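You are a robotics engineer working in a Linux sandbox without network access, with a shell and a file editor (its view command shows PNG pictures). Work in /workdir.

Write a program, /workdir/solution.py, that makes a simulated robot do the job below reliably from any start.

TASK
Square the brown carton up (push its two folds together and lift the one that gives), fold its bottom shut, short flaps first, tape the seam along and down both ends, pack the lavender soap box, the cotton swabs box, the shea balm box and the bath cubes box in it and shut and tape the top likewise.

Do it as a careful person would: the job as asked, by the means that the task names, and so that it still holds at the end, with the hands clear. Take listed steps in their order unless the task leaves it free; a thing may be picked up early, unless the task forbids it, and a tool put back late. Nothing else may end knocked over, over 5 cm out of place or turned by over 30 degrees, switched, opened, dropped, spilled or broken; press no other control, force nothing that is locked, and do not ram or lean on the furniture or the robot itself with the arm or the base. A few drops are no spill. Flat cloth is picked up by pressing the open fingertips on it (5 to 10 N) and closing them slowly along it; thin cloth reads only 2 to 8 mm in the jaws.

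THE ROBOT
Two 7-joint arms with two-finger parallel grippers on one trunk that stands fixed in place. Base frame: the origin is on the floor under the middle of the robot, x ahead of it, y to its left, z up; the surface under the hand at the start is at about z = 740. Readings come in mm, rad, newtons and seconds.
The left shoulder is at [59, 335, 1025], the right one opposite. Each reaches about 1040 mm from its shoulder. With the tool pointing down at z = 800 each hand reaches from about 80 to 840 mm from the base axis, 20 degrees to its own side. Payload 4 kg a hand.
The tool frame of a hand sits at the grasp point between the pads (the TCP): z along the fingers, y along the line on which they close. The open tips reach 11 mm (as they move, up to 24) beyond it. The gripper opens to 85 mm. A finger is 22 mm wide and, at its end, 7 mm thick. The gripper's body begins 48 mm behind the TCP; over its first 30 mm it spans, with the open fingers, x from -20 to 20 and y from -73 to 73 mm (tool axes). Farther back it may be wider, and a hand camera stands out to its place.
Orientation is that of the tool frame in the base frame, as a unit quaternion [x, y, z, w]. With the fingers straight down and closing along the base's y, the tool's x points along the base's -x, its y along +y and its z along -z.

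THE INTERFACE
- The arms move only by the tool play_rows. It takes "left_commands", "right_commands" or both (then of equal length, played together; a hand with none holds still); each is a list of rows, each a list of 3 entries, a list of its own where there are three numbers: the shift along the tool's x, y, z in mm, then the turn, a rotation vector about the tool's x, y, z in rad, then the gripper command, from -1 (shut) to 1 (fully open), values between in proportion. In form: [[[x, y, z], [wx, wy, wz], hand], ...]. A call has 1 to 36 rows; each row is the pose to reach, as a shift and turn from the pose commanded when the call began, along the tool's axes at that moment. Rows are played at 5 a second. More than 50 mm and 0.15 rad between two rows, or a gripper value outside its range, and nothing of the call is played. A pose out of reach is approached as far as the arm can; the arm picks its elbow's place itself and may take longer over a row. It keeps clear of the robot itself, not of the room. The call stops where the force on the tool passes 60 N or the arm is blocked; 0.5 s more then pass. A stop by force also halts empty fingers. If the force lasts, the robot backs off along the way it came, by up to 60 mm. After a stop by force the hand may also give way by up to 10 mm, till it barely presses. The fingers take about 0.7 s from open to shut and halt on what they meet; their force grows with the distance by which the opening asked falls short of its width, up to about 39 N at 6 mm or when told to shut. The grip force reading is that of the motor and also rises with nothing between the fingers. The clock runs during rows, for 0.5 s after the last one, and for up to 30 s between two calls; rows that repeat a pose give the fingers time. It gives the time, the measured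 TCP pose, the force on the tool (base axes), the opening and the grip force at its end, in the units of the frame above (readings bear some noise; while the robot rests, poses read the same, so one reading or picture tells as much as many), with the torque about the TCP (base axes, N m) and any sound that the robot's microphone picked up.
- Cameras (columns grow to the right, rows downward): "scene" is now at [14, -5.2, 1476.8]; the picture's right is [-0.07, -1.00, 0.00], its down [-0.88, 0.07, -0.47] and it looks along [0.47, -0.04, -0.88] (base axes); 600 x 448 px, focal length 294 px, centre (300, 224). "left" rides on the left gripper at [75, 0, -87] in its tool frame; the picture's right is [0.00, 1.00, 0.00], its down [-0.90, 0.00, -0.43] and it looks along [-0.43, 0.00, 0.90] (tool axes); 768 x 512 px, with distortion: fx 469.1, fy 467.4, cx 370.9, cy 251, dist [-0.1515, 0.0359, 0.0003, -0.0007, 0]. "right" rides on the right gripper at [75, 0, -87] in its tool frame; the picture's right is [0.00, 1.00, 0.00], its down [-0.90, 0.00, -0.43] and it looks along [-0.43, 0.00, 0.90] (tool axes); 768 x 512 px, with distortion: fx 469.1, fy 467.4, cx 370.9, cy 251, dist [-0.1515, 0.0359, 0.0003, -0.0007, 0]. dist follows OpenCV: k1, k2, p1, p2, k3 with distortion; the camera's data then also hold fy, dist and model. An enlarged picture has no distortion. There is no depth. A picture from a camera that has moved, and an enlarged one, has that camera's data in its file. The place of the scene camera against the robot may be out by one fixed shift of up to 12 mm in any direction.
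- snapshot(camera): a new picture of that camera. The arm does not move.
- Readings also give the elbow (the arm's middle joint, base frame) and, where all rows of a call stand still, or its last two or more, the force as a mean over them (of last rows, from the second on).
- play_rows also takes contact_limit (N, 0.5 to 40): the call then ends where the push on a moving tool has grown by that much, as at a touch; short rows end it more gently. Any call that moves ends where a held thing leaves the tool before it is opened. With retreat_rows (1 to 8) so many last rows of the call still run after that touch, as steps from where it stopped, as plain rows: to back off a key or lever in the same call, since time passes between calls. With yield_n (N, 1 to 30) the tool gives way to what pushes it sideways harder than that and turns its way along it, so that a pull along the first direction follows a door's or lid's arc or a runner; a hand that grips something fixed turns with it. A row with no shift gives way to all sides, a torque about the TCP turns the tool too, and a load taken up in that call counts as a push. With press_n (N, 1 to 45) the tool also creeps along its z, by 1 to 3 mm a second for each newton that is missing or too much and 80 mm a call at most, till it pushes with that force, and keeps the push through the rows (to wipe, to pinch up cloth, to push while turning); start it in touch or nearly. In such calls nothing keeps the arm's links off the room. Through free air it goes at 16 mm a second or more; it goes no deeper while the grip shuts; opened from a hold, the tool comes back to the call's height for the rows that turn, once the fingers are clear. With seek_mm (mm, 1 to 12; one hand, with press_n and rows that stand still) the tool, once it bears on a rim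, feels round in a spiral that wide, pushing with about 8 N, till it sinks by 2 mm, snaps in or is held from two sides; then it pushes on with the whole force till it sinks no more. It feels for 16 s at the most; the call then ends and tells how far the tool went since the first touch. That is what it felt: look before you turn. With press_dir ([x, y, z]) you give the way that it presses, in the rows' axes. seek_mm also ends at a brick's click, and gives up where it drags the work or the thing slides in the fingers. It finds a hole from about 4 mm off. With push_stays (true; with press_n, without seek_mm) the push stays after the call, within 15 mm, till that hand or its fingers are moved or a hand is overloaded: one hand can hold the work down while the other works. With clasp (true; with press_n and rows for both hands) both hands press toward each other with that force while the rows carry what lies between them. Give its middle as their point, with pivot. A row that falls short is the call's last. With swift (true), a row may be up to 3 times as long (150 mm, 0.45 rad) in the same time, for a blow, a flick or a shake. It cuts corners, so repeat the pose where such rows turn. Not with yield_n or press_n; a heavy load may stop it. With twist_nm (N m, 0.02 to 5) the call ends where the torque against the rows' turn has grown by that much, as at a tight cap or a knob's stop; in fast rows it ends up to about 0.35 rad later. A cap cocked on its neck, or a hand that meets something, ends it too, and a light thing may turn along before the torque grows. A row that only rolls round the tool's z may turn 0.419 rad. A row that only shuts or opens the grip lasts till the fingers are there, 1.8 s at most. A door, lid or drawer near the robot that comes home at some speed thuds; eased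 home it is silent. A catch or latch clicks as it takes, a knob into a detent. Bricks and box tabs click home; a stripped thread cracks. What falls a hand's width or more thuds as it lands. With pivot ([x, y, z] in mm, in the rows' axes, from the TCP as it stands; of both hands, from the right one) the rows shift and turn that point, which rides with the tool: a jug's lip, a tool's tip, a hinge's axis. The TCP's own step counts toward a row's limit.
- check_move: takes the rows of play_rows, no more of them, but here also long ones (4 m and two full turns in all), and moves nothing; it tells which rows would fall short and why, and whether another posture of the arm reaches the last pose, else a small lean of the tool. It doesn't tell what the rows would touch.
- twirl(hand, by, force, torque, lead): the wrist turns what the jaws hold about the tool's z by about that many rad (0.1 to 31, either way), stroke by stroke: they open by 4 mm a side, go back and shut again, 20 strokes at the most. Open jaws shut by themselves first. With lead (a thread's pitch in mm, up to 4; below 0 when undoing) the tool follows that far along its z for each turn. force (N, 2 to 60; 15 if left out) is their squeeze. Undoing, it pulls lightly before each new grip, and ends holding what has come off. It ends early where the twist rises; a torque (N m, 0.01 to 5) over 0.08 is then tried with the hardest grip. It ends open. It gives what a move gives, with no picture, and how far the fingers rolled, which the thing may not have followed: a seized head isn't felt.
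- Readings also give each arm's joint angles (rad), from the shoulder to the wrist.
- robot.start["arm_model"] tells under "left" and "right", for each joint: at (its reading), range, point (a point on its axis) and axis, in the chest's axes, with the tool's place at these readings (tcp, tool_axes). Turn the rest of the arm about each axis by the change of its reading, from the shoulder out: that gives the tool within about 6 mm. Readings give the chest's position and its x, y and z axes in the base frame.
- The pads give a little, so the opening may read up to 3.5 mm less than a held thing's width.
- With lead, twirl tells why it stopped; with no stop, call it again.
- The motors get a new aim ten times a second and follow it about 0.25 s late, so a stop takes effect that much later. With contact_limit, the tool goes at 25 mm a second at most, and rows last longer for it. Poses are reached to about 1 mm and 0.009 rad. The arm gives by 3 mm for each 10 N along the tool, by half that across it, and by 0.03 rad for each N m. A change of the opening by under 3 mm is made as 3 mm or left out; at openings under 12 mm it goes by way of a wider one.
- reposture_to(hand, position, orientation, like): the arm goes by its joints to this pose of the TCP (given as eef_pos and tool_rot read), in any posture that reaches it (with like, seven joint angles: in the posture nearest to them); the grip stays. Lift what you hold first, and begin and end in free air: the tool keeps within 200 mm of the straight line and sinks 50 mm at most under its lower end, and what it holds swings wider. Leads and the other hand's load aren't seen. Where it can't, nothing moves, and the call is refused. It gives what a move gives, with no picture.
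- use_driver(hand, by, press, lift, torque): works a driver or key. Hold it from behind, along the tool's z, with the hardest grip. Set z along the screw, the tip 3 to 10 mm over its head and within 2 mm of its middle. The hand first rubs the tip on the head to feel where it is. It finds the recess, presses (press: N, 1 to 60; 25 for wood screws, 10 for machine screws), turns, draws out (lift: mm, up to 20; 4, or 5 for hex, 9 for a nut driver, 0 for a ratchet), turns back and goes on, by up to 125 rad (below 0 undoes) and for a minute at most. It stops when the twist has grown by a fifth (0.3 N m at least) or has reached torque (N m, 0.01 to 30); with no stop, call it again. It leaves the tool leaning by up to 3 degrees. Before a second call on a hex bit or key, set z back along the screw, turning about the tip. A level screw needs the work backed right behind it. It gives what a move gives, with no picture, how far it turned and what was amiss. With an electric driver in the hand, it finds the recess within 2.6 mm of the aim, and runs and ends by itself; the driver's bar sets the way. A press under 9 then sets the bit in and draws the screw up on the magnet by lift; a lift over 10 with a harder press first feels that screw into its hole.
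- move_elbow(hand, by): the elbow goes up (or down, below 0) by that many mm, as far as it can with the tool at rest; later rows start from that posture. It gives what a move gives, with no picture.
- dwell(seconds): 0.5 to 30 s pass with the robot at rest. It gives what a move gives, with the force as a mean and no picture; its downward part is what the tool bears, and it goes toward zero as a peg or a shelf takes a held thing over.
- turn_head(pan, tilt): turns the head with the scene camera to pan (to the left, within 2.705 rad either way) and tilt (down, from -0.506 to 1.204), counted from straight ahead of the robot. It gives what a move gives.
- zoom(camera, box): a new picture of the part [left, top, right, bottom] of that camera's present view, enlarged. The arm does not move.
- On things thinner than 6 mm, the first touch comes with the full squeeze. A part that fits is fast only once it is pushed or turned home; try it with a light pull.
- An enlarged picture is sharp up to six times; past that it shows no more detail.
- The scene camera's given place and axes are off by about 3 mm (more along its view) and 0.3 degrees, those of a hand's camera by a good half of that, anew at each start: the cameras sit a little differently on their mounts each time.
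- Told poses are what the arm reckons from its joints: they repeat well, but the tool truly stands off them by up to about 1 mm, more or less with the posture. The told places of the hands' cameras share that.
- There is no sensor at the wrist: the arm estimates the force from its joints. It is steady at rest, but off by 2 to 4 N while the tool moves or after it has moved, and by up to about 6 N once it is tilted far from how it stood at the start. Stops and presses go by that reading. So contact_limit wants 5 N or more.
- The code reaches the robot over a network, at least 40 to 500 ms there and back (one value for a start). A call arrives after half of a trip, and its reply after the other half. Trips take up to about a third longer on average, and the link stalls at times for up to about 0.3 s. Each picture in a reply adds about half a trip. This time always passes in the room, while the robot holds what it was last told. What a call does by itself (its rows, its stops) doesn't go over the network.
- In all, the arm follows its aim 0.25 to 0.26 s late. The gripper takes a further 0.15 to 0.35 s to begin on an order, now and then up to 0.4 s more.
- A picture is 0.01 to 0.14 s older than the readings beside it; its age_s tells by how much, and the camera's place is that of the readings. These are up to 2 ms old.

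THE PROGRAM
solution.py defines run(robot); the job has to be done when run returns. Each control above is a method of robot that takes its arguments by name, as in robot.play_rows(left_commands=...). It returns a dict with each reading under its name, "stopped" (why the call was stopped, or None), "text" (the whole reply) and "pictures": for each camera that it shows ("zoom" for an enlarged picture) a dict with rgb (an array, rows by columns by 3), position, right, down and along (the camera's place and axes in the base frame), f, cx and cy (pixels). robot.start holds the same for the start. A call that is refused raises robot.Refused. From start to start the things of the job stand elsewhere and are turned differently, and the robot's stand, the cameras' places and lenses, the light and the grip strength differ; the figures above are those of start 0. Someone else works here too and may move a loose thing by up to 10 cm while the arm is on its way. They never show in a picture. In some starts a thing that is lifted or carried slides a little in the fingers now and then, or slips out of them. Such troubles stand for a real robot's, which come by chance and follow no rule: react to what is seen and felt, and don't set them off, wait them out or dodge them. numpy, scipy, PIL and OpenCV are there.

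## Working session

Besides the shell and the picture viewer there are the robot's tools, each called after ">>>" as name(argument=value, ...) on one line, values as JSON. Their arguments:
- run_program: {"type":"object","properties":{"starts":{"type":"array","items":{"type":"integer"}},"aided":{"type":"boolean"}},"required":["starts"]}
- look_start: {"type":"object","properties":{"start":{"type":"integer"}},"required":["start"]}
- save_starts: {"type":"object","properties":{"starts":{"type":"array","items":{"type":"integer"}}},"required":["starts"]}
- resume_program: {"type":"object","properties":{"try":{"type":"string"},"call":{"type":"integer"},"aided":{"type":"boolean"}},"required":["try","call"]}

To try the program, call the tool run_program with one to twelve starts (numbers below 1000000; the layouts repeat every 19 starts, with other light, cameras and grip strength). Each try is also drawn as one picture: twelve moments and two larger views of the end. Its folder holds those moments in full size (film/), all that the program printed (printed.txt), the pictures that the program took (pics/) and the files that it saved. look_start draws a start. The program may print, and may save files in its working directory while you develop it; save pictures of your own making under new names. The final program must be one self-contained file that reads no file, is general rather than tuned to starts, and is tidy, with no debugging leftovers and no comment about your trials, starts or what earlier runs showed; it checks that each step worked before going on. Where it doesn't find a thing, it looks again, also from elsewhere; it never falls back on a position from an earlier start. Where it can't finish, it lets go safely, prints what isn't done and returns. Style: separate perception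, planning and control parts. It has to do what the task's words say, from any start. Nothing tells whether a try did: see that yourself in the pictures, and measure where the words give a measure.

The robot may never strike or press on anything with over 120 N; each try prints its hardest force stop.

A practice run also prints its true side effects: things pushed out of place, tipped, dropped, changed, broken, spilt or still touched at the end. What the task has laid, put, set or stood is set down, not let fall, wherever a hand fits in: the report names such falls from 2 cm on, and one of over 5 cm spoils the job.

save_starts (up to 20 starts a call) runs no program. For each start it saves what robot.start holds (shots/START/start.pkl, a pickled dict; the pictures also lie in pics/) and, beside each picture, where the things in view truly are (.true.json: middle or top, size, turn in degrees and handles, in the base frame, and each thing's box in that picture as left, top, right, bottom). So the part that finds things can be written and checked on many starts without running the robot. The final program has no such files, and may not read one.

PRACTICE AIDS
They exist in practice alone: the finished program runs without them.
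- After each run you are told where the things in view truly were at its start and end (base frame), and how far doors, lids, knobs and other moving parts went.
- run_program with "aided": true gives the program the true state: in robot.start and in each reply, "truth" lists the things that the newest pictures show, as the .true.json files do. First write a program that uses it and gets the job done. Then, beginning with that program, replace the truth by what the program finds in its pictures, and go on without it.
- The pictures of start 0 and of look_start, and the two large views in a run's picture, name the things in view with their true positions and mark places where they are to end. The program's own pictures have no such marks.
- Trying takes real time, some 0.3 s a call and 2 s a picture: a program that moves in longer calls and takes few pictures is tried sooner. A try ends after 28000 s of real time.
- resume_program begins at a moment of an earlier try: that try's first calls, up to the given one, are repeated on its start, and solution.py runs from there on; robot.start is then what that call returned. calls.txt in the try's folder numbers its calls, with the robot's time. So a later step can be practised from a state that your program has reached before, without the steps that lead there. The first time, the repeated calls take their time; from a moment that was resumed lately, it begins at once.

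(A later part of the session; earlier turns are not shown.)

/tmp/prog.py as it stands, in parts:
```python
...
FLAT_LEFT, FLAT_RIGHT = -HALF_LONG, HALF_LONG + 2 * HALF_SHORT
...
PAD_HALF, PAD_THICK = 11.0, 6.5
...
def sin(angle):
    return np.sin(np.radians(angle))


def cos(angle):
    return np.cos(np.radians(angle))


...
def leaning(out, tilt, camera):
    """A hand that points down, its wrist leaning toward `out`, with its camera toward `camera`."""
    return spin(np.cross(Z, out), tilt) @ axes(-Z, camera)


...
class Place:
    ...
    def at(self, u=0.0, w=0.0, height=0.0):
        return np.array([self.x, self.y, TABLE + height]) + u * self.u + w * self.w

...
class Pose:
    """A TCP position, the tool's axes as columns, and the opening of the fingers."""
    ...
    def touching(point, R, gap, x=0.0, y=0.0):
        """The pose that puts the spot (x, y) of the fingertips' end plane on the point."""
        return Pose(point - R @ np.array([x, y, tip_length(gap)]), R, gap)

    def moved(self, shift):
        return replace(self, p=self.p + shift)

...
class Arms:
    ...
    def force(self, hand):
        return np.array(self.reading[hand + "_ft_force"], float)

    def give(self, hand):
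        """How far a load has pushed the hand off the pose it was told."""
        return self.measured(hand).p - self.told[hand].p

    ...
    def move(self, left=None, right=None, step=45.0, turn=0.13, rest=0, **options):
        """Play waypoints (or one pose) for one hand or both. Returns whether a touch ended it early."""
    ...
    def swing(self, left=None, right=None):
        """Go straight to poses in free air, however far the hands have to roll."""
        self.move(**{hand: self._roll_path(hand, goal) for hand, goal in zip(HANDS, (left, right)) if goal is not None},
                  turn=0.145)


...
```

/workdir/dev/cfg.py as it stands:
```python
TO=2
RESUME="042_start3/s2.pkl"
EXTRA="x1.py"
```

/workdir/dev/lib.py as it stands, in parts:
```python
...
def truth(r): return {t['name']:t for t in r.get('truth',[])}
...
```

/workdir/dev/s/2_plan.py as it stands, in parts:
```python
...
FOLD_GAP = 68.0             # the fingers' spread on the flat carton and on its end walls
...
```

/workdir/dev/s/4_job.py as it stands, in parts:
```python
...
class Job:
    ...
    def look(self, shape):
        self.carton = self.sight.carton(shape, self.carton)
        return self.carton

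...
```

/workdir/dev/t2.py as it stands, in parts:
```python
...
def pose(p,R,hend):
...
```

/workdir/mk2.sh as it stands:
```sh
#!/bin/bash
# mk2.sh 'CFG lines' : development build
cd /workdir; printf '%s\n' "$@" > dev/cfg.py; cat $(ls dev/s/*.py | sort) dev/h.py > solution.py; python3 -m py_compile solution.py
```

>>> resume_program(try="042_start3", call=19, aided=true)

```text
start 3: the program ran to its end; ended at 100 s after 23 calls; force stops 0; side effects: none; picture: runs/043_start3/film.png
truly, at the start (base frame, mm): brown carton middle [440.0, -125.0, 742.0], turned -90.0 degrees; lavender soap box middle [481.0, 181.0, 761.0], turned 29.0 degrees; brown carton inside top [395.0, -125.0, 818.0], turned -90.0 degrees; cotton swabs box middle [495.0, 339.0, 764.0], turned 29.0 degrees; shea balm box middle [559.0, 226.0, 764.0], turned 29.0 degrees; bath cubes box middle [417.0, 295.0, 762.0], turned 29.0 degrees; grey goods tray middle [488.0, 260.0, 746.0], turned 29.0 degrees; brown carton left wall middle [440.0, -90.0, 748.0], turned to 2.0 degrees (shut 90.0, open 0.0); brown carton left bottom flap middle [355.0, -90.0, 748.0], turned to 0.0 degrees (shut 90.0, open 0.0); brown carton left top flap middle [525.0, -90.0, 748.0], turned to 0.0 degrees (shut 90.0, open 0.0); brown carton front bottom flap middle [351.0, -125.0, 742.0], turned to 0.0 degrees (shut 90.0, open 0.0); brown carton front top flap middle [529.0, -125.0, 742.0], turned to 0.0 degrees (shut 90.0, open 0.0); brown carton back wall middle [440.0, -275.0, 751.0], turned to 178.0 degrees (shut 90.0, open 0.0); brown carton back bottom flap middle [351.0, -275.0, 751.0], turned to 0.0 degrees (shut 90.0, open 0.0); brown carton back top flap middle [529.0, -275.0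, 751.0], turned to 0.0 degrees (shut 90.0, open 0.0); carton leaflet middle [770.0, -180.0, 873.0], turned -90.0 degrees
truly, at the end (base frame, mm): brown carton middle [482.0, -137.0, 742.0], turned -91.0 degrees; lavender soap box middle [481.0, 181.0, 761.0], turned 29.0 degrees; brown carton inside top [437.0, -137.0, 818.0], turned -91.0 degrees; cotton swabs box middle [495.0, 339.0, 764.0], turned 29.0 degrees; shea balm box middle [559.0, 226.0, 764.0], turned 29.0 degrees; bath cubes box middle [417.0, 295.0, 762.0], turned 29.0 degrees; brown carton right wall middle [479.0, -322.0, 744.0], turned to 2.0 degrees (shut 90.0, open 0.0); brown carton left wall middle [482.0, -102.0, 748.0], turned to 2.0 degrees (shut 90.0, open 0.0); red tape gun middle [460.0, -519.0, 769.0], turned 0.0 degrees; brown carton right top flap middle [564.0, -323.0, 744.0], turned to -0.0 degrees (shut 90.0, open 0.0); brown carton left top flap middle [567.0, -103.0, 748.0], turned to 0.0 degrees (shut 90.0, open 0.0); brown carton right bottom flap middle [394.0, -321.0, 744.0], turned to -0.0 degrees (shut 90.0, open 0.0); brown carton back wall middle [480.0, -287.0, 751.0], turned to 178.0 degrees (shut 90.0, open 0.0); brown carton left bottom flap middle [397.0, -101.0, 748.0], turned to 0.0 degrees (shut 90.0, open 0.0); brown carton back top flap middle [568.0, -288.0, 751.0], turned to 0.0 degrees (shut 90.0, open 0.0); brown carton back bottom flap middle [391.0, -286.0, 751.0], turned to 0.0 degrees (shut 90.0, open 0.0)
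truly, parts that move: brown carton left wall turns from 90 (shut) to 0 (open) degrees: 2 at the start, 2 to 2.1 on the way, 2 at the end; brown carton left bottom flap turns from 90 (shut) to 0 (open) degrees: 0 at the start, 0 to 0 on the way, 0 at the end; brown carton left top flap turns from 90 (shut) to 0 (open) degrees: 0 at the start, 0 to 0 on the way, 0 at the end; brown carton front bottom flap turns from 90 (shut) to 0 (open) degrees: 0 at the start, 0 to 0 on the way, 0 at the end; brown carton front top flap turns from 90 (shut) to 0 (open) degrees: 0 at the start, 0 to 0 on the way, 0 at the end; brown carton back wall turns from 90 (shut) to 0 (open) degrees: 178 at the start, 178 to 178 on the way, 178 at the end; brown carton back bottom flap turns from 90 (shut) to 0 (open) degrees: 0 at the start, 0 to 0 on the way, 0 at the end; brown carton back top flap turns from 90 (shut) to 0 (open) degrees: 0 at the start, 0 to 0 on the way, 0 at the end
flat: off [-0.9 -6. ] -0.9 BBF=0 FBF=0 LBF=0 BTF=0 FTF=0 LTF=0 BW=178 LW=2
6 178.0 [ 0.6  7.1 -0.4] [-0.8 -6.4  0. ] [-1.5 11.1  1.8] [  0.4 -12.3  -1.7]
9 178.0 [ 0.6 10.  -0.4] [-1.7 -9.  -0.1] [-2.3 14.2  4. ] [  1.3 -15.9  -0.6]
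12 178.0 [ 0.9 13.  -0.2] [ -2.2 -12.    0.4] [-2.9 19.1  4.9] [  0.3 -19.9  -0.9]
15 178.0 [ 1.7 16.  -0.3] [ -2.2 -14.5   0.6] [-3.7 22.6  5.7] [ -0.3 -23.   -0.5]
18 178.0 [ 1.6 19.3 -0.7] [ -2.9 -17.4   0.2] [-3.1 26.5  6.6] [  0.2 -28.2  -1. ]
22 178.0 [ 2.6 23.  -0.2] [ -3.6 -21.1   1.2] [-4.7 32.3 10.8] [  0.4 -34.9  -0.1]
```

```bash
cd /workdir; cut -c1-170 runs/024_*/printed.txt | head -9; for r in 024 023; do echo == $r; sed -n '/^def run/,$p' runs/${r}*/solution.py | head -12| cut -c1-220; done; sed -n '/^def square_path/,/^def run/p' runs/022*/solution.py | cut -c1-200; sed -n '/^def sq_right/,/^def run/p' runs/023*/solution.py | cut -c1-200; echo == 018; sed -n '/^def run/,$p' runs/018*/solution.py | head -14| cut -c1-220
```

```text
state restored 10.6_479.9_-395.3.pkl [  10.6  479.9 -395.3]
[] 17.9 |l 482,-41,891 e -0.6,-0.6,0.1 F 0.1,0.0,-1.0 q 1.0,0.7,0.5,1.4,-0.4,1.1,-2.0 |r 484,-457,892 e 0.6,-0.5,0.3 F 1.7,-1.6,1.0 q 0.1,0.5,0.4,1.8,-0.1,0.9,-1.2
[6] 24.0 |l 485,-53,761 e 1.7,13.6,-0.1 F -4.2,20.8,6.8 |r 484,-443,773 e 0.6,-13.3,1.5 F 2.6,-21.2,0.7
     BBF=0 FBF=0 LBF=0 BTF=0 FTF=0 LTF=0 BW=178 LW=2 [[484.0, -174.0, 745.0], -91.0, 2]
[22] 27.7 |l 485,-52,761 e 2.0,12.1,-0.0 F -3.2,19.1,6.2 |r 484,-433,815 e 0.8,-10.1,2.4 F 1.5,-17.5,3.3
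     BBF=0 FBF=0 LBF=0 RBF=0 BTF=0 FTF=0 LTF=0 BW=157 LW=22 [[485.0, -174.0, 742.0], -90.0, 0]
[55] 33.5 |l 483,-50,761 e 0.2,1.7,-0.9 F -2.4,3.9,-3.4 |r 480,-385,884 e 0.1,-0.9,0.8 F 0.6,-4.7,1.0
     BBF=0 FBF=0 LBF=0 RBF=0 BTF=0 FTF=0 LTF=0 BW=125 LW=54 [[483.0, -175.0, 743.0], -91.0, 0]
[85] 40.6 |l 483,-47,763 e 0.2,0.3,-0.4 F -1.7,1.1,-0.9 |r 474,-284,912 e -0.2,-0.2,0.2 F 1.7,-1.9,0.5
== 024
def run(robot):
    b=Bot(robot)
    u=-Y; w=X; o=A([483,-65,740.])
    b.go(left=(b.p['left']+Z*25,),right=(b.p['right']+Z*25,))
    l=sq_left(o,u,4,-12); r=sq_right(o,u,2,-12)
    b.go(left=[(b.p['left']+Z*130,),(l[0]+Z*130,rot(Z,90)@b.R['left']),(l[0]+Z*130,l[1],l[2])],right=[(b.p['right']+Z*130,),(r[0]+Z*130,rot(Z,-90)@b.R['right']),(r[0]+Z*130,r[1],r[2])]); b.st(q=True)
    b.go(left=[(l[0]+Z*20,)],right=[(r[0]+Z*20,)])
    b.go(left=l,right=r,step=8)
    for ths in ((2,2,3,4,6),(8,11,14,18,22),(26,30,35,40,45,50,55),(60,65,70,75,80,85)):
        pre=lambda t:14*(1-ramp(t,18,45))
        b.go(left=[sq_left(o,u,4+18*ramp(t,50,75),pre(t)) for t in ths],right=[sq_right(o,u,t,pre(t)) for t in ths],step=4,ang=.06,hold=2); b.st(ths[-1]); angles(b)
        if b.T['brown carton left wall']['now']<4 and ths[-1]>10: return
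== 023
def run(robot):
    b=Bot(robot)
    u=-Y; w=X; o=A([483,-65,740.])
    b.go(left=(b.p['left']+Z*25,),right=(b.p['right']+Z*25,))
    l=sq_left(o,u,0,-12); r=sq_right(o,u,2,-12)
    b.go(left=[(b.p['left']+Z*130,),(l[0]+Z*130,rot(Z,90)@b.R['left']),(l[0]+Z*130,l[1],l[2])],right=[(b.p['right']+Z*130,),(r[0]+Z*130,r[1],r[2])]); b.st(q=True)
    b.go(left=[(l[0]+Z*20,)],right=[(r[0]+Z*20,)])
    b.go(left=l,right=r,step=8)
    for ths in ((2,2,3,4,6,8,11,14,18,22),(26,30,35,40,45,50,55),(60,65,70,75,80,85)):
        pre=lambda t:20*(1-ramp(t,18,45))
        b.go(left=[sq_left(o,u,22*ramp(t,50,75),pre(t)) for t in ths],right=[sq_right(o,u,t,pre(t)) for t in ths],step=4,ang=.06,hold=2); b.st(ths[-1]); angles(b)
    b.go(right=sq_right(o,u,86,press=8),step=2,hold=2); b.st('press')
def square_path(o,u,g=0.6,TAU=50,PRE=20):
    """o = left fold on the table"""
    L=[];R=[]
    for th in (0,1,2,3,4,6,8,11,14,18,22,26,30,35,40,45,50,55,60,65,70,75,80,85,90):
        t=np.radians(max(th,2)); pre=PRE*(1-ramp(th,22,50))
        tl=TAU*ramp(th,20,80); tr=TAU*ramp(th,30,75)
        hl=2+22*np.sin(np.radians(tl))+35*ramp(th,55,90)
        ul=min(0,-3.5*np.sin(t))+max(0,hl-6)/np.tan(t)
        hr=min(2+150*np.sin(np.radians(th)),102)
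        cu,cz=220+150*np.cos(t)+3.5*np.sin(t),3.5+150*np.sin(t)-3.5*np.cos(t)
        if cz>hr: ur=max(cu-(cz-hr)/np.tan(t),cu-(cz-hr)*np.tan(np.radians(tr)))
        else: ur=cu
        L.append(plate_pose(o+(ul+pre)*u+hl*Z,-u,Z,tl,g)); R.append(plate_pose(o+(ur-pre)*u+hr*Z,u,Z,tr,g))
    return L,R
def clasp_pose(c,u,e,half,tau,g):
    return plate_pose(c-half*u,-u,e,tau,g),plate_pose(c+half*u,u,e,tau,g)
def run(robot):
def sq_right(o,u,th,pre=0,press=0,tau=9):
    t=np.radians(th); ta=np.radians(tau); w=np.cross(Z,u)
    zt=-np.sin(ta)*u-np.cos(ta)*Z; n=np.cos(ta)*u-np.sin(ta)*Z
    top=7+150*np.sin(t); z2=max(3.2,top+4-press-85*np.sin(ta))
    cu,cz=220+150*np.cos(t)+3.5*np.sin(t),3.5+150*np.sin(t)-3.5*np.cos(t)
    u2=max(cu-(cz-z2)*np.tan(ta),cu-(cz-z2)/np.tan(t))
    return o+(u2-pre)*u+z2*Z-42.5*n-11*zt,frame(zt,x=w),1
def sq_left(o,u,tau,pre=0,g=0.6):
    t=np.radians(tau); R=frame(np.sin(t)*u-np.cos(t)*Z,x=-u)
    return o+pre*u+(2+22*np.sin(t))*Z+11*R[:,0]-tip(g)*R[:,2],R,g
def run(robot):
== 018
def run(robot):
    b=Bot(robot); T=truth(robot.start)
    c=A(T['brown carton']['centre']); a=np.radians(T['brown carton']['yaw'])
    u=A([np.cos(a),np.sin(a),0]); w=np.cross(Z,u)
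    o=c-110*u; o[2]=740
    RL=frame(-Z,x=-u); RR=frame(-Z,x=u); g=0.5; zt=20
    transit(b,'left',[(o-25*u+Z*220,RL),(o-25*u+Z*20,RL),(o+30*u+Z*20,rot(w,-20)@RL)],g)
    transit(b,'right',[(o+395*u+Z*220,RR),(o+395*u+Z*20,RR),(o+300*u+Z*150,RR)],g); b.st(q=True)
    b.go(left=(o-25*u+Z*40,),right=(o+395*u+Z*40,))
    b.go(left=[(o-25*u+Z*zt,),(o+6*u+Z*zt,)],right=[(o+395*u+Z*zt,),(o+362*u+Z*zt,)],step=5,hold=2); b.st('push')
    L=[];R=[]
    for th in (1,2,3,4,6,8,11,14,18,22,26,30,35,40,45,50,55,60):
        t=np.radians(th); pre=17*np.clip((45-th)/30,0,1)
        L.append((o+(-11+pre)*u+Z*zt,)); R.append((o+(229+150*np.cos(t)-pre)*u+Z*(zt+150*np.sin(t)),))
```

```bash
cd /workdir; cat > dev/x1.py <<'E'
def lp(flat,tilt,h,push): return Pose.touching(flat.at(FLAT_LEFT+push,0,h),leaning(-flat.u,tilt,-flat.u),FOLD_GAP,x=-PAD_HALF)
def rp(flat,lean,h,a,push): return Pose.touching(flat.at(110+150*cos(a)+3.5*sin(a)-push,0,h+150*(sin(a)-sin(2))),leaning(-flat.u,lean,flat.u),FOLD_GAP,x=-PAD_HALF)
flat=job.look('flat')
arms.swing(left=lp(flat,4,3,-10).moved(120 * Z))
for v in ((7,3.3,0,8),(4,3,0,2),(7,3.3,-4,8.5),(7,3.3,0,5)):
    start=lp(flat,v[0],v[1],-10),rp(flat,v[2],v[3],2,-10)
    arms.move(*[pose.moved(20 * Z) for pose in start]); arms.move(*start, step=8)
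    for push in (8,12,16,20,25):
        A=(2,2,3,4,5,6,7,8,9,10)
        arms.move([lp(flat,v[0],v[1],push) for a in A],[rp(flat,v[2],v[3],a,push) for a in A],step=4,rest=2)
        robot.snapshot(camera='scene'); lw=robot.truth['brown carton back wall']['now']
        print(v,push,lw,arms.give('left'),arms.give('right'),arms.force('left')[1],arms.force('right')[1])
        arms.move([lp(flat,v[0],v[1],push),start[0]],[rp(flat,v[2],v[3],2,push),start[1]],step=4,rest=2)
        if lw<176.5: break
    flat=job.look('flat')
E
./mk2.sh TO=2 'RESUME="042_start3/s2.pkl"' 'EXTRA="x1.py"'
```

```text
(no output)
```

>>> resume_program(try="042_start3", call=19, aided=true)

```text
start 3: the program ran to its end; ended at 163 s after 50 calls; force stops 0; side effects: none; picture: runs/044_start3/film.png
truly, at the start (base frame, mm): brown carton middle [440.0, -125.0, 742.0], turned -90.0 degrees; lavender soap box middle [481.0, 181.0, 761.0], turned 29.0 degrees; brown carton inside top [395.0, -125.0, 818.0], turned -90.0 degrees; cotton swabs box middle [495.0, 339.0, 764.0], turned 29.0 degrees; shea balm box middle [559.0, 226.0, 764.0], turned 29.0 degrees; bath cubes box middle [417.0, 295.0, 762.0], turned 29.0 degrees; grey goods tray middle [488.0, 260.0, 746.0], turned 29.0 degrees; brown carton left wall middle [440.0, -90.0, 748.0], turned to 2.0 degrees (shut 90.0, open 0.0); brown carton left bottom flap middle [355.0, -90.0, 748.0], turned to 0.0 degrees (shut 90.0, open 0.0); brown carton left top flap middle [525.0, -90.0, 748.0], turned to 0.0 degrees (shut 90.0, open 0.0); brown carton front bottom flap middle [351.0, -125.0, 742.0], turned to 0.0 degrees (shut 90.0, open 0.0); brown carton front top flap middle [529.0, -125.0, 742.0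], turned to 0.0 degrees (shut 90.0, open 0.0); brown carton back wall middle [440.0, -275.0, 751.0], turned to 178.0 degrees (shut 90.0, open 0.0); brown carton back bottom flap middle [351.0, -275.0, 751.0], turned to 0.0 degrees (shut 90.0, open 0.0); brown carton back top flap middle [529.0, -275.0, 751.0], turned to 0.0 degrees (shut 90.0, open 0.0); carton leaflet middle [770.0, -180.0, 873.0], turned -90.0 degrees
truly, at the end (base frame, mm): brown carton middle [481.0, -138.0, 742.0], turned -91.0 degrees; lavender soap box middle [481.0, 181.0, 761.0], turned 29.0 degrees; brown carton inside top [437.0, -138.0, 818.0], turned -91.0 degrees; cotton swabs box middle [495.0, 339.0, 764.0], turned 29.0 degrees; shea balm box middle [559.0, 226.0, 764.0], turned 29.0 degrees; bath cubes box middle [417.0, 295.0, 762.0], turned 29.0 degrees; red tape gun middle [460.0, -519.0, 769.0], turned 0.0 degrees; brown carton left wall middle [482.0, -103.0, 748.0], turned to 2.0 degrees (shut 90.0, open 0.0); brown carton right wall middle [479.0, -324.0, 744.0], turned to 2.0 degrees (shut 90.0, open 0.0); brown carton left top flap middle [566.0, -104.0, 748.0], turned to -0.0 degrees (shut 90.0, open 0.0); brown carton right bottom flap middle [394.0, -322.0, 744.0], turned to -0.0 degrees (shut 90.0, open 0.0); brown carton left bottom flap middle [397.0, -102.0, 748.0], turned to -0.0 degrees (shut 90.0, open 0.0); brown carton right top flap middle [564.0, -324.0, 744.0], turned to -0.0 degrees (shut 90.0, open 0.0); brown carton back wall middle [479.0, -288.0, 751.0], turned to 178.0 degrees (shut 90.0, open 0.0); brown carton back bottom flap middle [391.0, -287.0, 751.0], turned to -0.0 degrees (shut 90.0, open 0.0); brown carton back top flap middle [568.0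, -289.0, 751.0], turned to -0.0 degrees (shut 90.0, open 0.0)
truly, parts that move: brown carton left wall turns from 90 (shut) to 0 (open) degrees: 2 at the start, 2 to 10.6 on the way, 2 at the end; brown carton left bottom flap turns from 90 (shut) to 0 (open) degrees: 0 at the start, 0 to 0 on the way, -0 at the end; brown carton left top flap turns from 90 (shut) to 0 (open) degrees: 0 at the start, 0 to 0 on the way, -0 at the end; brown carton front bottom flap turns from 90 (shut) to 0 (open) degrees: 0 at the start, 0 to 0.1 on the way, 0.1 at the end; brown carton front top flap turns from 90 (shut) to 0 (open) degrees: 0 at the start, 0 to 0 on the way, 0 at the end; brown carton back wall turns from 90 (shut) to 0 (open) degrees: 178 at the start, 169.5 to 178 on the way, 178 at the end; brown carton back bottom flap turns from 90 (shut) to 0 (open) degrees: 0 at the start, 0 to 0 on the way, -0 at the end; brown carton back top flap turns from 90 (shut) to 0 (open) degrees: 0 at the start, 0 to 0 on the way, -0 at the end
flat: off [-0.9 -6. ] -0.9 BBF=0 LBF=0 RBF=0 BTF=0 FTF=0 LTF=0 RTF=0 BW=178 LW=2 RW=2
(7, 3.3, 0, 8) 8 178.0 [ 0.6  8.1 -0.1] [-1.2 -7.1  0.5] 11.3 -13.4
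(7, 3.3, 0, 8) 12 178.0 [ 1.4 11.8 -0.3] [ -0.9 -10.8   1. ] 18.1 -19.5
(7, 3.3, 0, 8) 16 170.7 [ 1.9 15.8 -0.3] [ -0.9 -14.9   1.1] 23.1 -25.0
flat: off [0. 0.] 0.0 BBF=0 LBF=0 RBF=0 BTF=0 LTF=0 RTF=0 BW=178 LW=2 RW=2
(4, 3, 0, 2) 8 178.0 [ 0.9  8.4 -0.4] [-0.7 -7.2  0.7] 11.0 -13.3
(4, 3, 0, 2) 12 178.0 [ 1.3 12.1 -0.2] [ -0.9 -11.1   1.1] 16.6 -19.4
(4, 3, 0, 2) 16 178.0 [ 1.8 15.8 -0.5] [ -0.9 -15.    1.3] 23.8 -24.3
(4, 3, 0, 2) 20 169.5 [ 2.2 19.9 -0.4] [ -1.  -17.7   2.1] 28.7 -28.9
flat: off [ 0. -1.] 0.0 BBF=0 LBF=0 RBF=0 BTF=0 LTF=0 RTF=0 BW=178 LW=2 RW=2
(7, 3.3, -4, 8.5) 8 177.9 [ 1.   7.6 -0.1] [-0.5 -6.8  0.6] 10.8 -12.1
(7, 3.3, -4, 8.5) 12 178.0 [ 1.4 12.  -1. ] [ -0.2 -10.5   0.8] 16.2 -16.4
(7, 3.3, -4, 8.5) 16 169.5 [ 0.8 15.4 -0.7] [ -0.8 -13.8   1.3] 23.6 -23.4
flat: off [ 0. -1.] 0.0 BBF=0 LBF=0 RBF=0 BTF=0 LTF=0 RTF=0 BW=178 LW=2 RW=2
(7, 3.3, 0, 5) 8 178.0 [ 0.8  8.  -0.6] [-1.1 -7.5  0.4] 12.3 -13.7
(7, 3.3, 0, 5) 12 169.9 [ 1.3 11.7 -0.8] [ -0.7 -10.    0.9] 17.6 -16.5
flat: off [-1. -1.] 0.0 BBF=0 LBF=0 RBF=0 FTF=0 LTF=0 RTF=0 BW=178 LW=2 RW=2
```

```bash
cd /workdir && wc -l dev/s/*.py dev/h.py && cat dev/s/0_base.py dev/s/1_a_view.py
```

```text
  276 dev/s/0_base.py
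   29 dev/s/1_a_view.py
  313 dev/s/2_plan.py
  191 dev/s/3_control.py
  315 dev/s/4_job.py
  158 dev/h.py
 1282 total
"""Square a flat carton up, shut and tape its bottom, pack four boxes, shut and tape its top.

The file has five parts: geometry, perception, planning, control and the job itself.
Lengths are in mm and angles in degrees unless a name says otherwise; places are in the base frame.
"""
import itertools
import re
from dataclasses import dataclass, replace

import cv2
import numpy as np
from scipy import ndimage, optimize
from scipy.spatial.transform import Rotation

# ======================================================================================
# Geometry
# ======================================================================================

X, Y, Z = np.eye(3)
TABLE = 740.0
HANDS = ("left", "right")

# The carton. Heights count from the table it stands on.
BOARD = 3.5
HALF_LONG, HALF_SHORT = 110.0, 75.0             # from the middle to the hinges
OUT_LONG, OUT_SHORT = HALF_LONG + BOARD, HALF_SHORT + BOARD
WALL, FLAP = 101.0, 76.0
SHORT_DROP = 4.0                                # the short flaps are hinged this much lower
RIM_INVERTED = FLAP + WALL                      # the upper hinges while it stands on its top flaps
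RIM_UPRIGHT = BOARD + WALL                      # and while it stands on its taped bottom
FLOOR = 2 * BOARD
FLAT_LEFT, FLAT_RIGHT = -HALF_LONG, HALF_LONG + 2 * HALF_SHORT
FLAT_HALF = WALL / 2 + FLAP

# The tape gun in its own frame: x to the nose, z up as it lies, origin in its middle plane.
GUN_PLANE = 29.0
GUN_GRIP = np.array([-45.0, -16.5, 5.0])
GUN_ROLLER = np.array([142.5, -48.5, 0.0])
GUN_HUB = np.array([38.0, 10.5, 0.0])
GUN_BUTT = np.array([-150.0, -16.5, 0.0])
ROLLER_RADIUS, ROLL_RADIUS, HANDLE_WIDTH = 12.0, 53.5, 22.0

# The goods: width, length and height.
GOODS = {
    "bath cubes box": (42.0, 90.0, 36.0),
    "lavender soap box": (56.0, 85.0, 34.0),
    "cotton swabs box": (50.0, 80.0, 40.0),
    "shea balm box": (48.0, 48.0, 40.0),
}
TRAY_FLOOR = 4.0

# The hand.
FULL_GAP = 85.0
PAD_HALF, PAD_THICK = 11.0, 6.5


class Trouble(Exception):
    """A step did not work."""


def unit(v):
    v = np.asarray(v, float)
    return v / np.linalg.norm(v)


def sin(angle):
    return np.sin(np.radians(angle))


def cos(angle):
    return np.cos(np.radians(angle))


def ramp(x, start, end):
    """0 at start, 1 at end, and level beyond them."""
    return float(np.clip((x - start) / (end - start), 0, 1))


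def wrap(angle, period=360.0):
    return (angle + period / 2) % period - period / 2


def spin(axis, angle):
    return Rotation.from_rotvec(unit(axis) * np.radians(angle)).as_matrix()


def spin_between(a, b):
    """The least rotation that takes one unit vector to another."""
    normal = np.cross(a, b)
    if np.linalg.norm(normal) < 1e-9:
        return np.eye(3)
    return spin(normal, np.degrees(np.arctan2(np.linalg.norm(normal), a @ b)))


def axes(z, x):
    """The rotation whose third column is z and whose first is nearest to x."""
    z = unit(z)
    x = unit(x - z * (x @ z))
    return np.column_stack([x, np.cross(z, x), z])


def leaning(out, tilt, camera):
    """A hand that points down, its wrist leaning toward `out`, with its camera toward `camera`."""
    return spin(np.cross(Z, out), tilt) @ axes(-Z, camera)


def tip_length(gap):
    """How far the fingertips reach beyond the TCP at this opening."""
    return 11 + 13.5 * np.sqrt(max(0.0, 1 - (gap / FULL_GAP) ** 2))


@dataclass(frozen=True)
class Place:
    """Where a thing stands on the table: u is its own x axis, w its own y axis."""
    x: float
    y: float
    yaw: float

    @property
    def u(self):
        return np.array([cos(self.yaw), sin(self.yaw), 0.0])

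    @property
    def w(self):
        return np.cross(Z, self.u)

    @property
    def frame(self):
        return np.column_stack([self.u, self.w, Z])

    def at(self, u=0.0, w=0.0, height=0.0):
        return np.array([self.x, self.y, TABLE + height]) + u * self.u + w * self.w

    def shifted(self, u=0.0, w=0.0, turn=0.0):
        return Place(*self.at(u, w)[:2], self.yaw + turn)

    def toward(self, other, share):
        return Place(self.x + share * (other.x - self.x), self.y + share * (other.y - self.y),
                     self.yaw + share * wrap(other.yaw - self.yaw))

    def distance(self, other):
        return float(np.hypot(self.x - other.x, self.y - other.y))

    def near(self, other, distance, angle):
        return self.distance(other) <= distance and abs(wrap(self.yaw - other.yaw)) <= angle


@dataclass(frozen=True, eq=False)
class Pose:
    """A TCP position, the tool's axes as columns, and the opening of the fingers."""
    p: np.ndarray
    R: np.ndarray
    gap: float

    @staticmethod
    def touching(point, R, gap, x=0.0, y=0.0):
        """The pose that puts the spot (x, y) of the fingertips' end plane on the point."""
        return Pose(point - R @ np.array([x, y, tip_length(gap)]), R, gap)

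    def moved(self, shift):
        return replace(self, p=self.p + shift)

    def opened(self, gap):
        return replace(self, gap=gap)

    def level(self, z):
        return self.moved((z - self.p[2]) * Z)

    def turn_to(self, other):
        """The rotation vector to another pose, in this one's axes (rad)."""
        return Rotation.from_matrix(self.R.T @ other.R).as_rotvec()

    def toward(self, other, share):
        turn = Rotation.from_rotvec(share * self.turn_to(other)).as_matrix()
        return Pose(self.p + share * (other.p - self.p), self.R @ turn, other.gap)


class ArmModel:
    """The kinematics of one arm, from the model that the robot tells."""

    def __init__(self, start, hand):
        told = start["arm_model"][hand]
        origin, chest = np.array(start["chest position"]), np.array(start["chest axes"]).T
        self.side = 1 if hand == "left" else -1
        self.zero = np.array(told["at"])
        self.low, self.high = np.array(told["range"]).T
        self.points = np.array(told["point"]) @ chest.T + origin
        self.joint_axes = np.array([unit(a) for a in told["axis"]]) @ chest.T
        self.tcp = chest @ np.array(told["tcp"]) + origin
        self.tool = Rotation.from_matrix(chest @ np.array(told["tool_axes"]).T).as_matrix()
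        self.shoulder, elbow, wrist = self.points[[1, 3, 5]]
        self.upper, self.fore = np.linalg.norm(elbow - self.shoulder), np.linalg.norm(wrist - elbow)
        self.hand = np.linalg.norm(self.tcp - wrist)

    def forward(self, q):
        """The TCP, the tool's axes, and a point and the axis of each joint."""
        R, t, points, joint_axes = np.eye(3), np.zeros(3), [], []
        turns = Rotation.from_rotvec(self.joint_axes * (q - self.zero)[:, None]).as_matrix()
        for point, axis, turn in zip(self.points, self.joint_axes, turns):
            points.append(R @ point + t)
            joint_axes.append(R @ axis)
            t, R = t + R @ (point - turn @ point), R @ turn
        return R @ self.tcp + t, R @ self.tool, np.array(points), np.array(joint_axes)

    def follow(self, q, pose, limited=True):
        """The joints after the least motion from q toward the pose, and whether they get there."""
        for _ in range(20):
            p, R, points, joint_axes = self.forward(q)
            error = np.r_[(pose.p - p) / 300, Rotation.from_matrix(pose.R @ R.T).as_rotvec()]
            if np.linalg.norm(error) < 1e-3:
                return q, True
            J = np.vstack([np.cross(joint_axes, p - points).T / 300, joint_axes.T])
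            dq = J.T @ np.linalg.solve(J @ J.T + 1e-3 * np.eye(6), error)
            q = q + dq * min(1.0, 0.4 / np.abs(dq).max())
            if limited:
                q = np.clip(q, self.low, self.high)
        return q, False

    def elbows(self, wrists, swivels):
        """The elbow for each wrist point and each swivel from straight up toward the arm's own side."""
        line = wrists - self.shoulder
        span = np.linalg.norm(line, axis=-1, keepdims=True)
        line = line / span
        span = np.clip(span, abs(self.upper - self.fore) + 1, self.upper + self.fore - 1)
        up = Z - line * line[..., 2:]
        up /= np.linalg.norm(up, axis=-1, keepdims=True)
        out = self.side * np.cross(up, line)
        along = (self.upper ** 2 + span ** 2 - self.fore ** 2) / (2 * span)
        radius = np.sqrt(self.upper ** 2 - along ** 2)
        swing = cos(swivels)[:, None] * up[..., None, :] + sin(swivels)[:, None] * out[..., None, :]
        return (self.shoulder + along * line)[..., None, :] + radius[..., None] * swing

    def swivel(self, points):
        """The elbow's swivel, from the points of the joints."""
        up, out, down = self.elbows(points[5], np.array([0.0, 90.0, 180.0]))
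        middle = (up + down) / 2
        return np.degrees(np.arctan2((points[3] - middle) @ (out - middle), (points[3] - middle) @ (up - middle)))

    def margin(self, q):
        """How far a posture is from the joints' limits, a straight wrist and an awkward elbow (rad)."""
        points = self.forward(q)[2]
        limits = np.minimum(q - self.low, self.high - q) + 0.08 * (np.arange(7) == 3)
        elbow = min(q[1] - 0.1, np.radians(self.swivel(points) + 4), (points[3, 2] - TABLE - 170) / 150)
        return min(limits.min(), q[5] - 0.15, elbow)

    def margins_along(self, q, poses):
        """The margin at each pose as the arm follows them from q; -1 from where it falls short."""
        result = np.full(len(poses), -1.0)
        for i, pose in enumerate(poses):
            q, reached = self.follow(q, pose)
            if not reached:
                break
            result[i] = self.margin(q)
        return result

    def usual(self, pose):
        """A posture for the pose with the elbow up and out and the wrist unwound."""
        q = np.array([-0.6, 0.55, -1.1, 1.5, 0.5, 1.4, 0.0])
        return self.follow(q, pose)[0]

    def swung(self, q, pose):
        """The postures that the elbow can swing to with the tool at rest, as (swivel, joints)."""
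        found = []
        for way in (1, -1):
            now = q
            for _ in range(24):
                p, _, points, joint_axes = self.forward(now)
                free = np.linalg.svd(np.vstack([np.cross(joint_axes, p - points).T / 300, joint_axes.T]))[2][-1]
                gain = self.swivel(self.forward(now + 0.01 * free)[2]) - self.swivel(points)
                now, reached = self.follow(now + 0.2 * way * np.sign(gain) * free, pose)
                swivel = self.swivel(self.forward(now)[2])
                if not reached or (swivel > 100 if way > 0 else swivel < 5):
                    break
                if swivel >= 5:
                    found.append((swivel, now))
        return found


# ======================================================================================
# Perception
# ======================================================================================

class View:
    """A picture with its camera, which may be corrected by a shift."""

    def __init__(self, picture, shift=np.zeros(3)):
        self.rgb = np.asarray(picture["rgb"])[..., :3]
        self.position = np.array(picture["position"], float) + shift
        self.axes = np.array([picture[name] for name in ("right", "down", "along")], float)
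        self.focal = np.array([picture["f"], picture.get("fy", picture["f"])], float)
        self.centre = np.array([picture["cx"], picture["cy"]], float) - 0.5
        self.distortion = np.array(picture.get("dist", np.zeros(5)), float)
        self.size = np.array(self.rgb.shape[1::-1])

    def project(self, points):
        """Columns and rows of points; those behind or far beside the camera land outside the picture."""
        local = (points - self.position) @ self.axes.T
        flat = np.clip(local[..., :2] / np.maximum(local[..., 2:], 1.0), -1.5, 1.5)
        if self.distortion.any():
            k1, k2, p1, p2, k3 = self.distortion
            x, y, r2 = flat[..., 0], flat[..., 1], np.sum(flat ** 2, -1)
            gain = 1 + r2 * (k1 + r2 * (k2 + r2 * k3))
            flat = np.stack([x * gain + 2 * p1 * x * y + p2 * (r2 + 2 * x * x),
                             y * gain + p1 * (r2 + 2 * y * y) + 2 * p2 * x * y], -1)
        return self.centre + self.focal * flat
```

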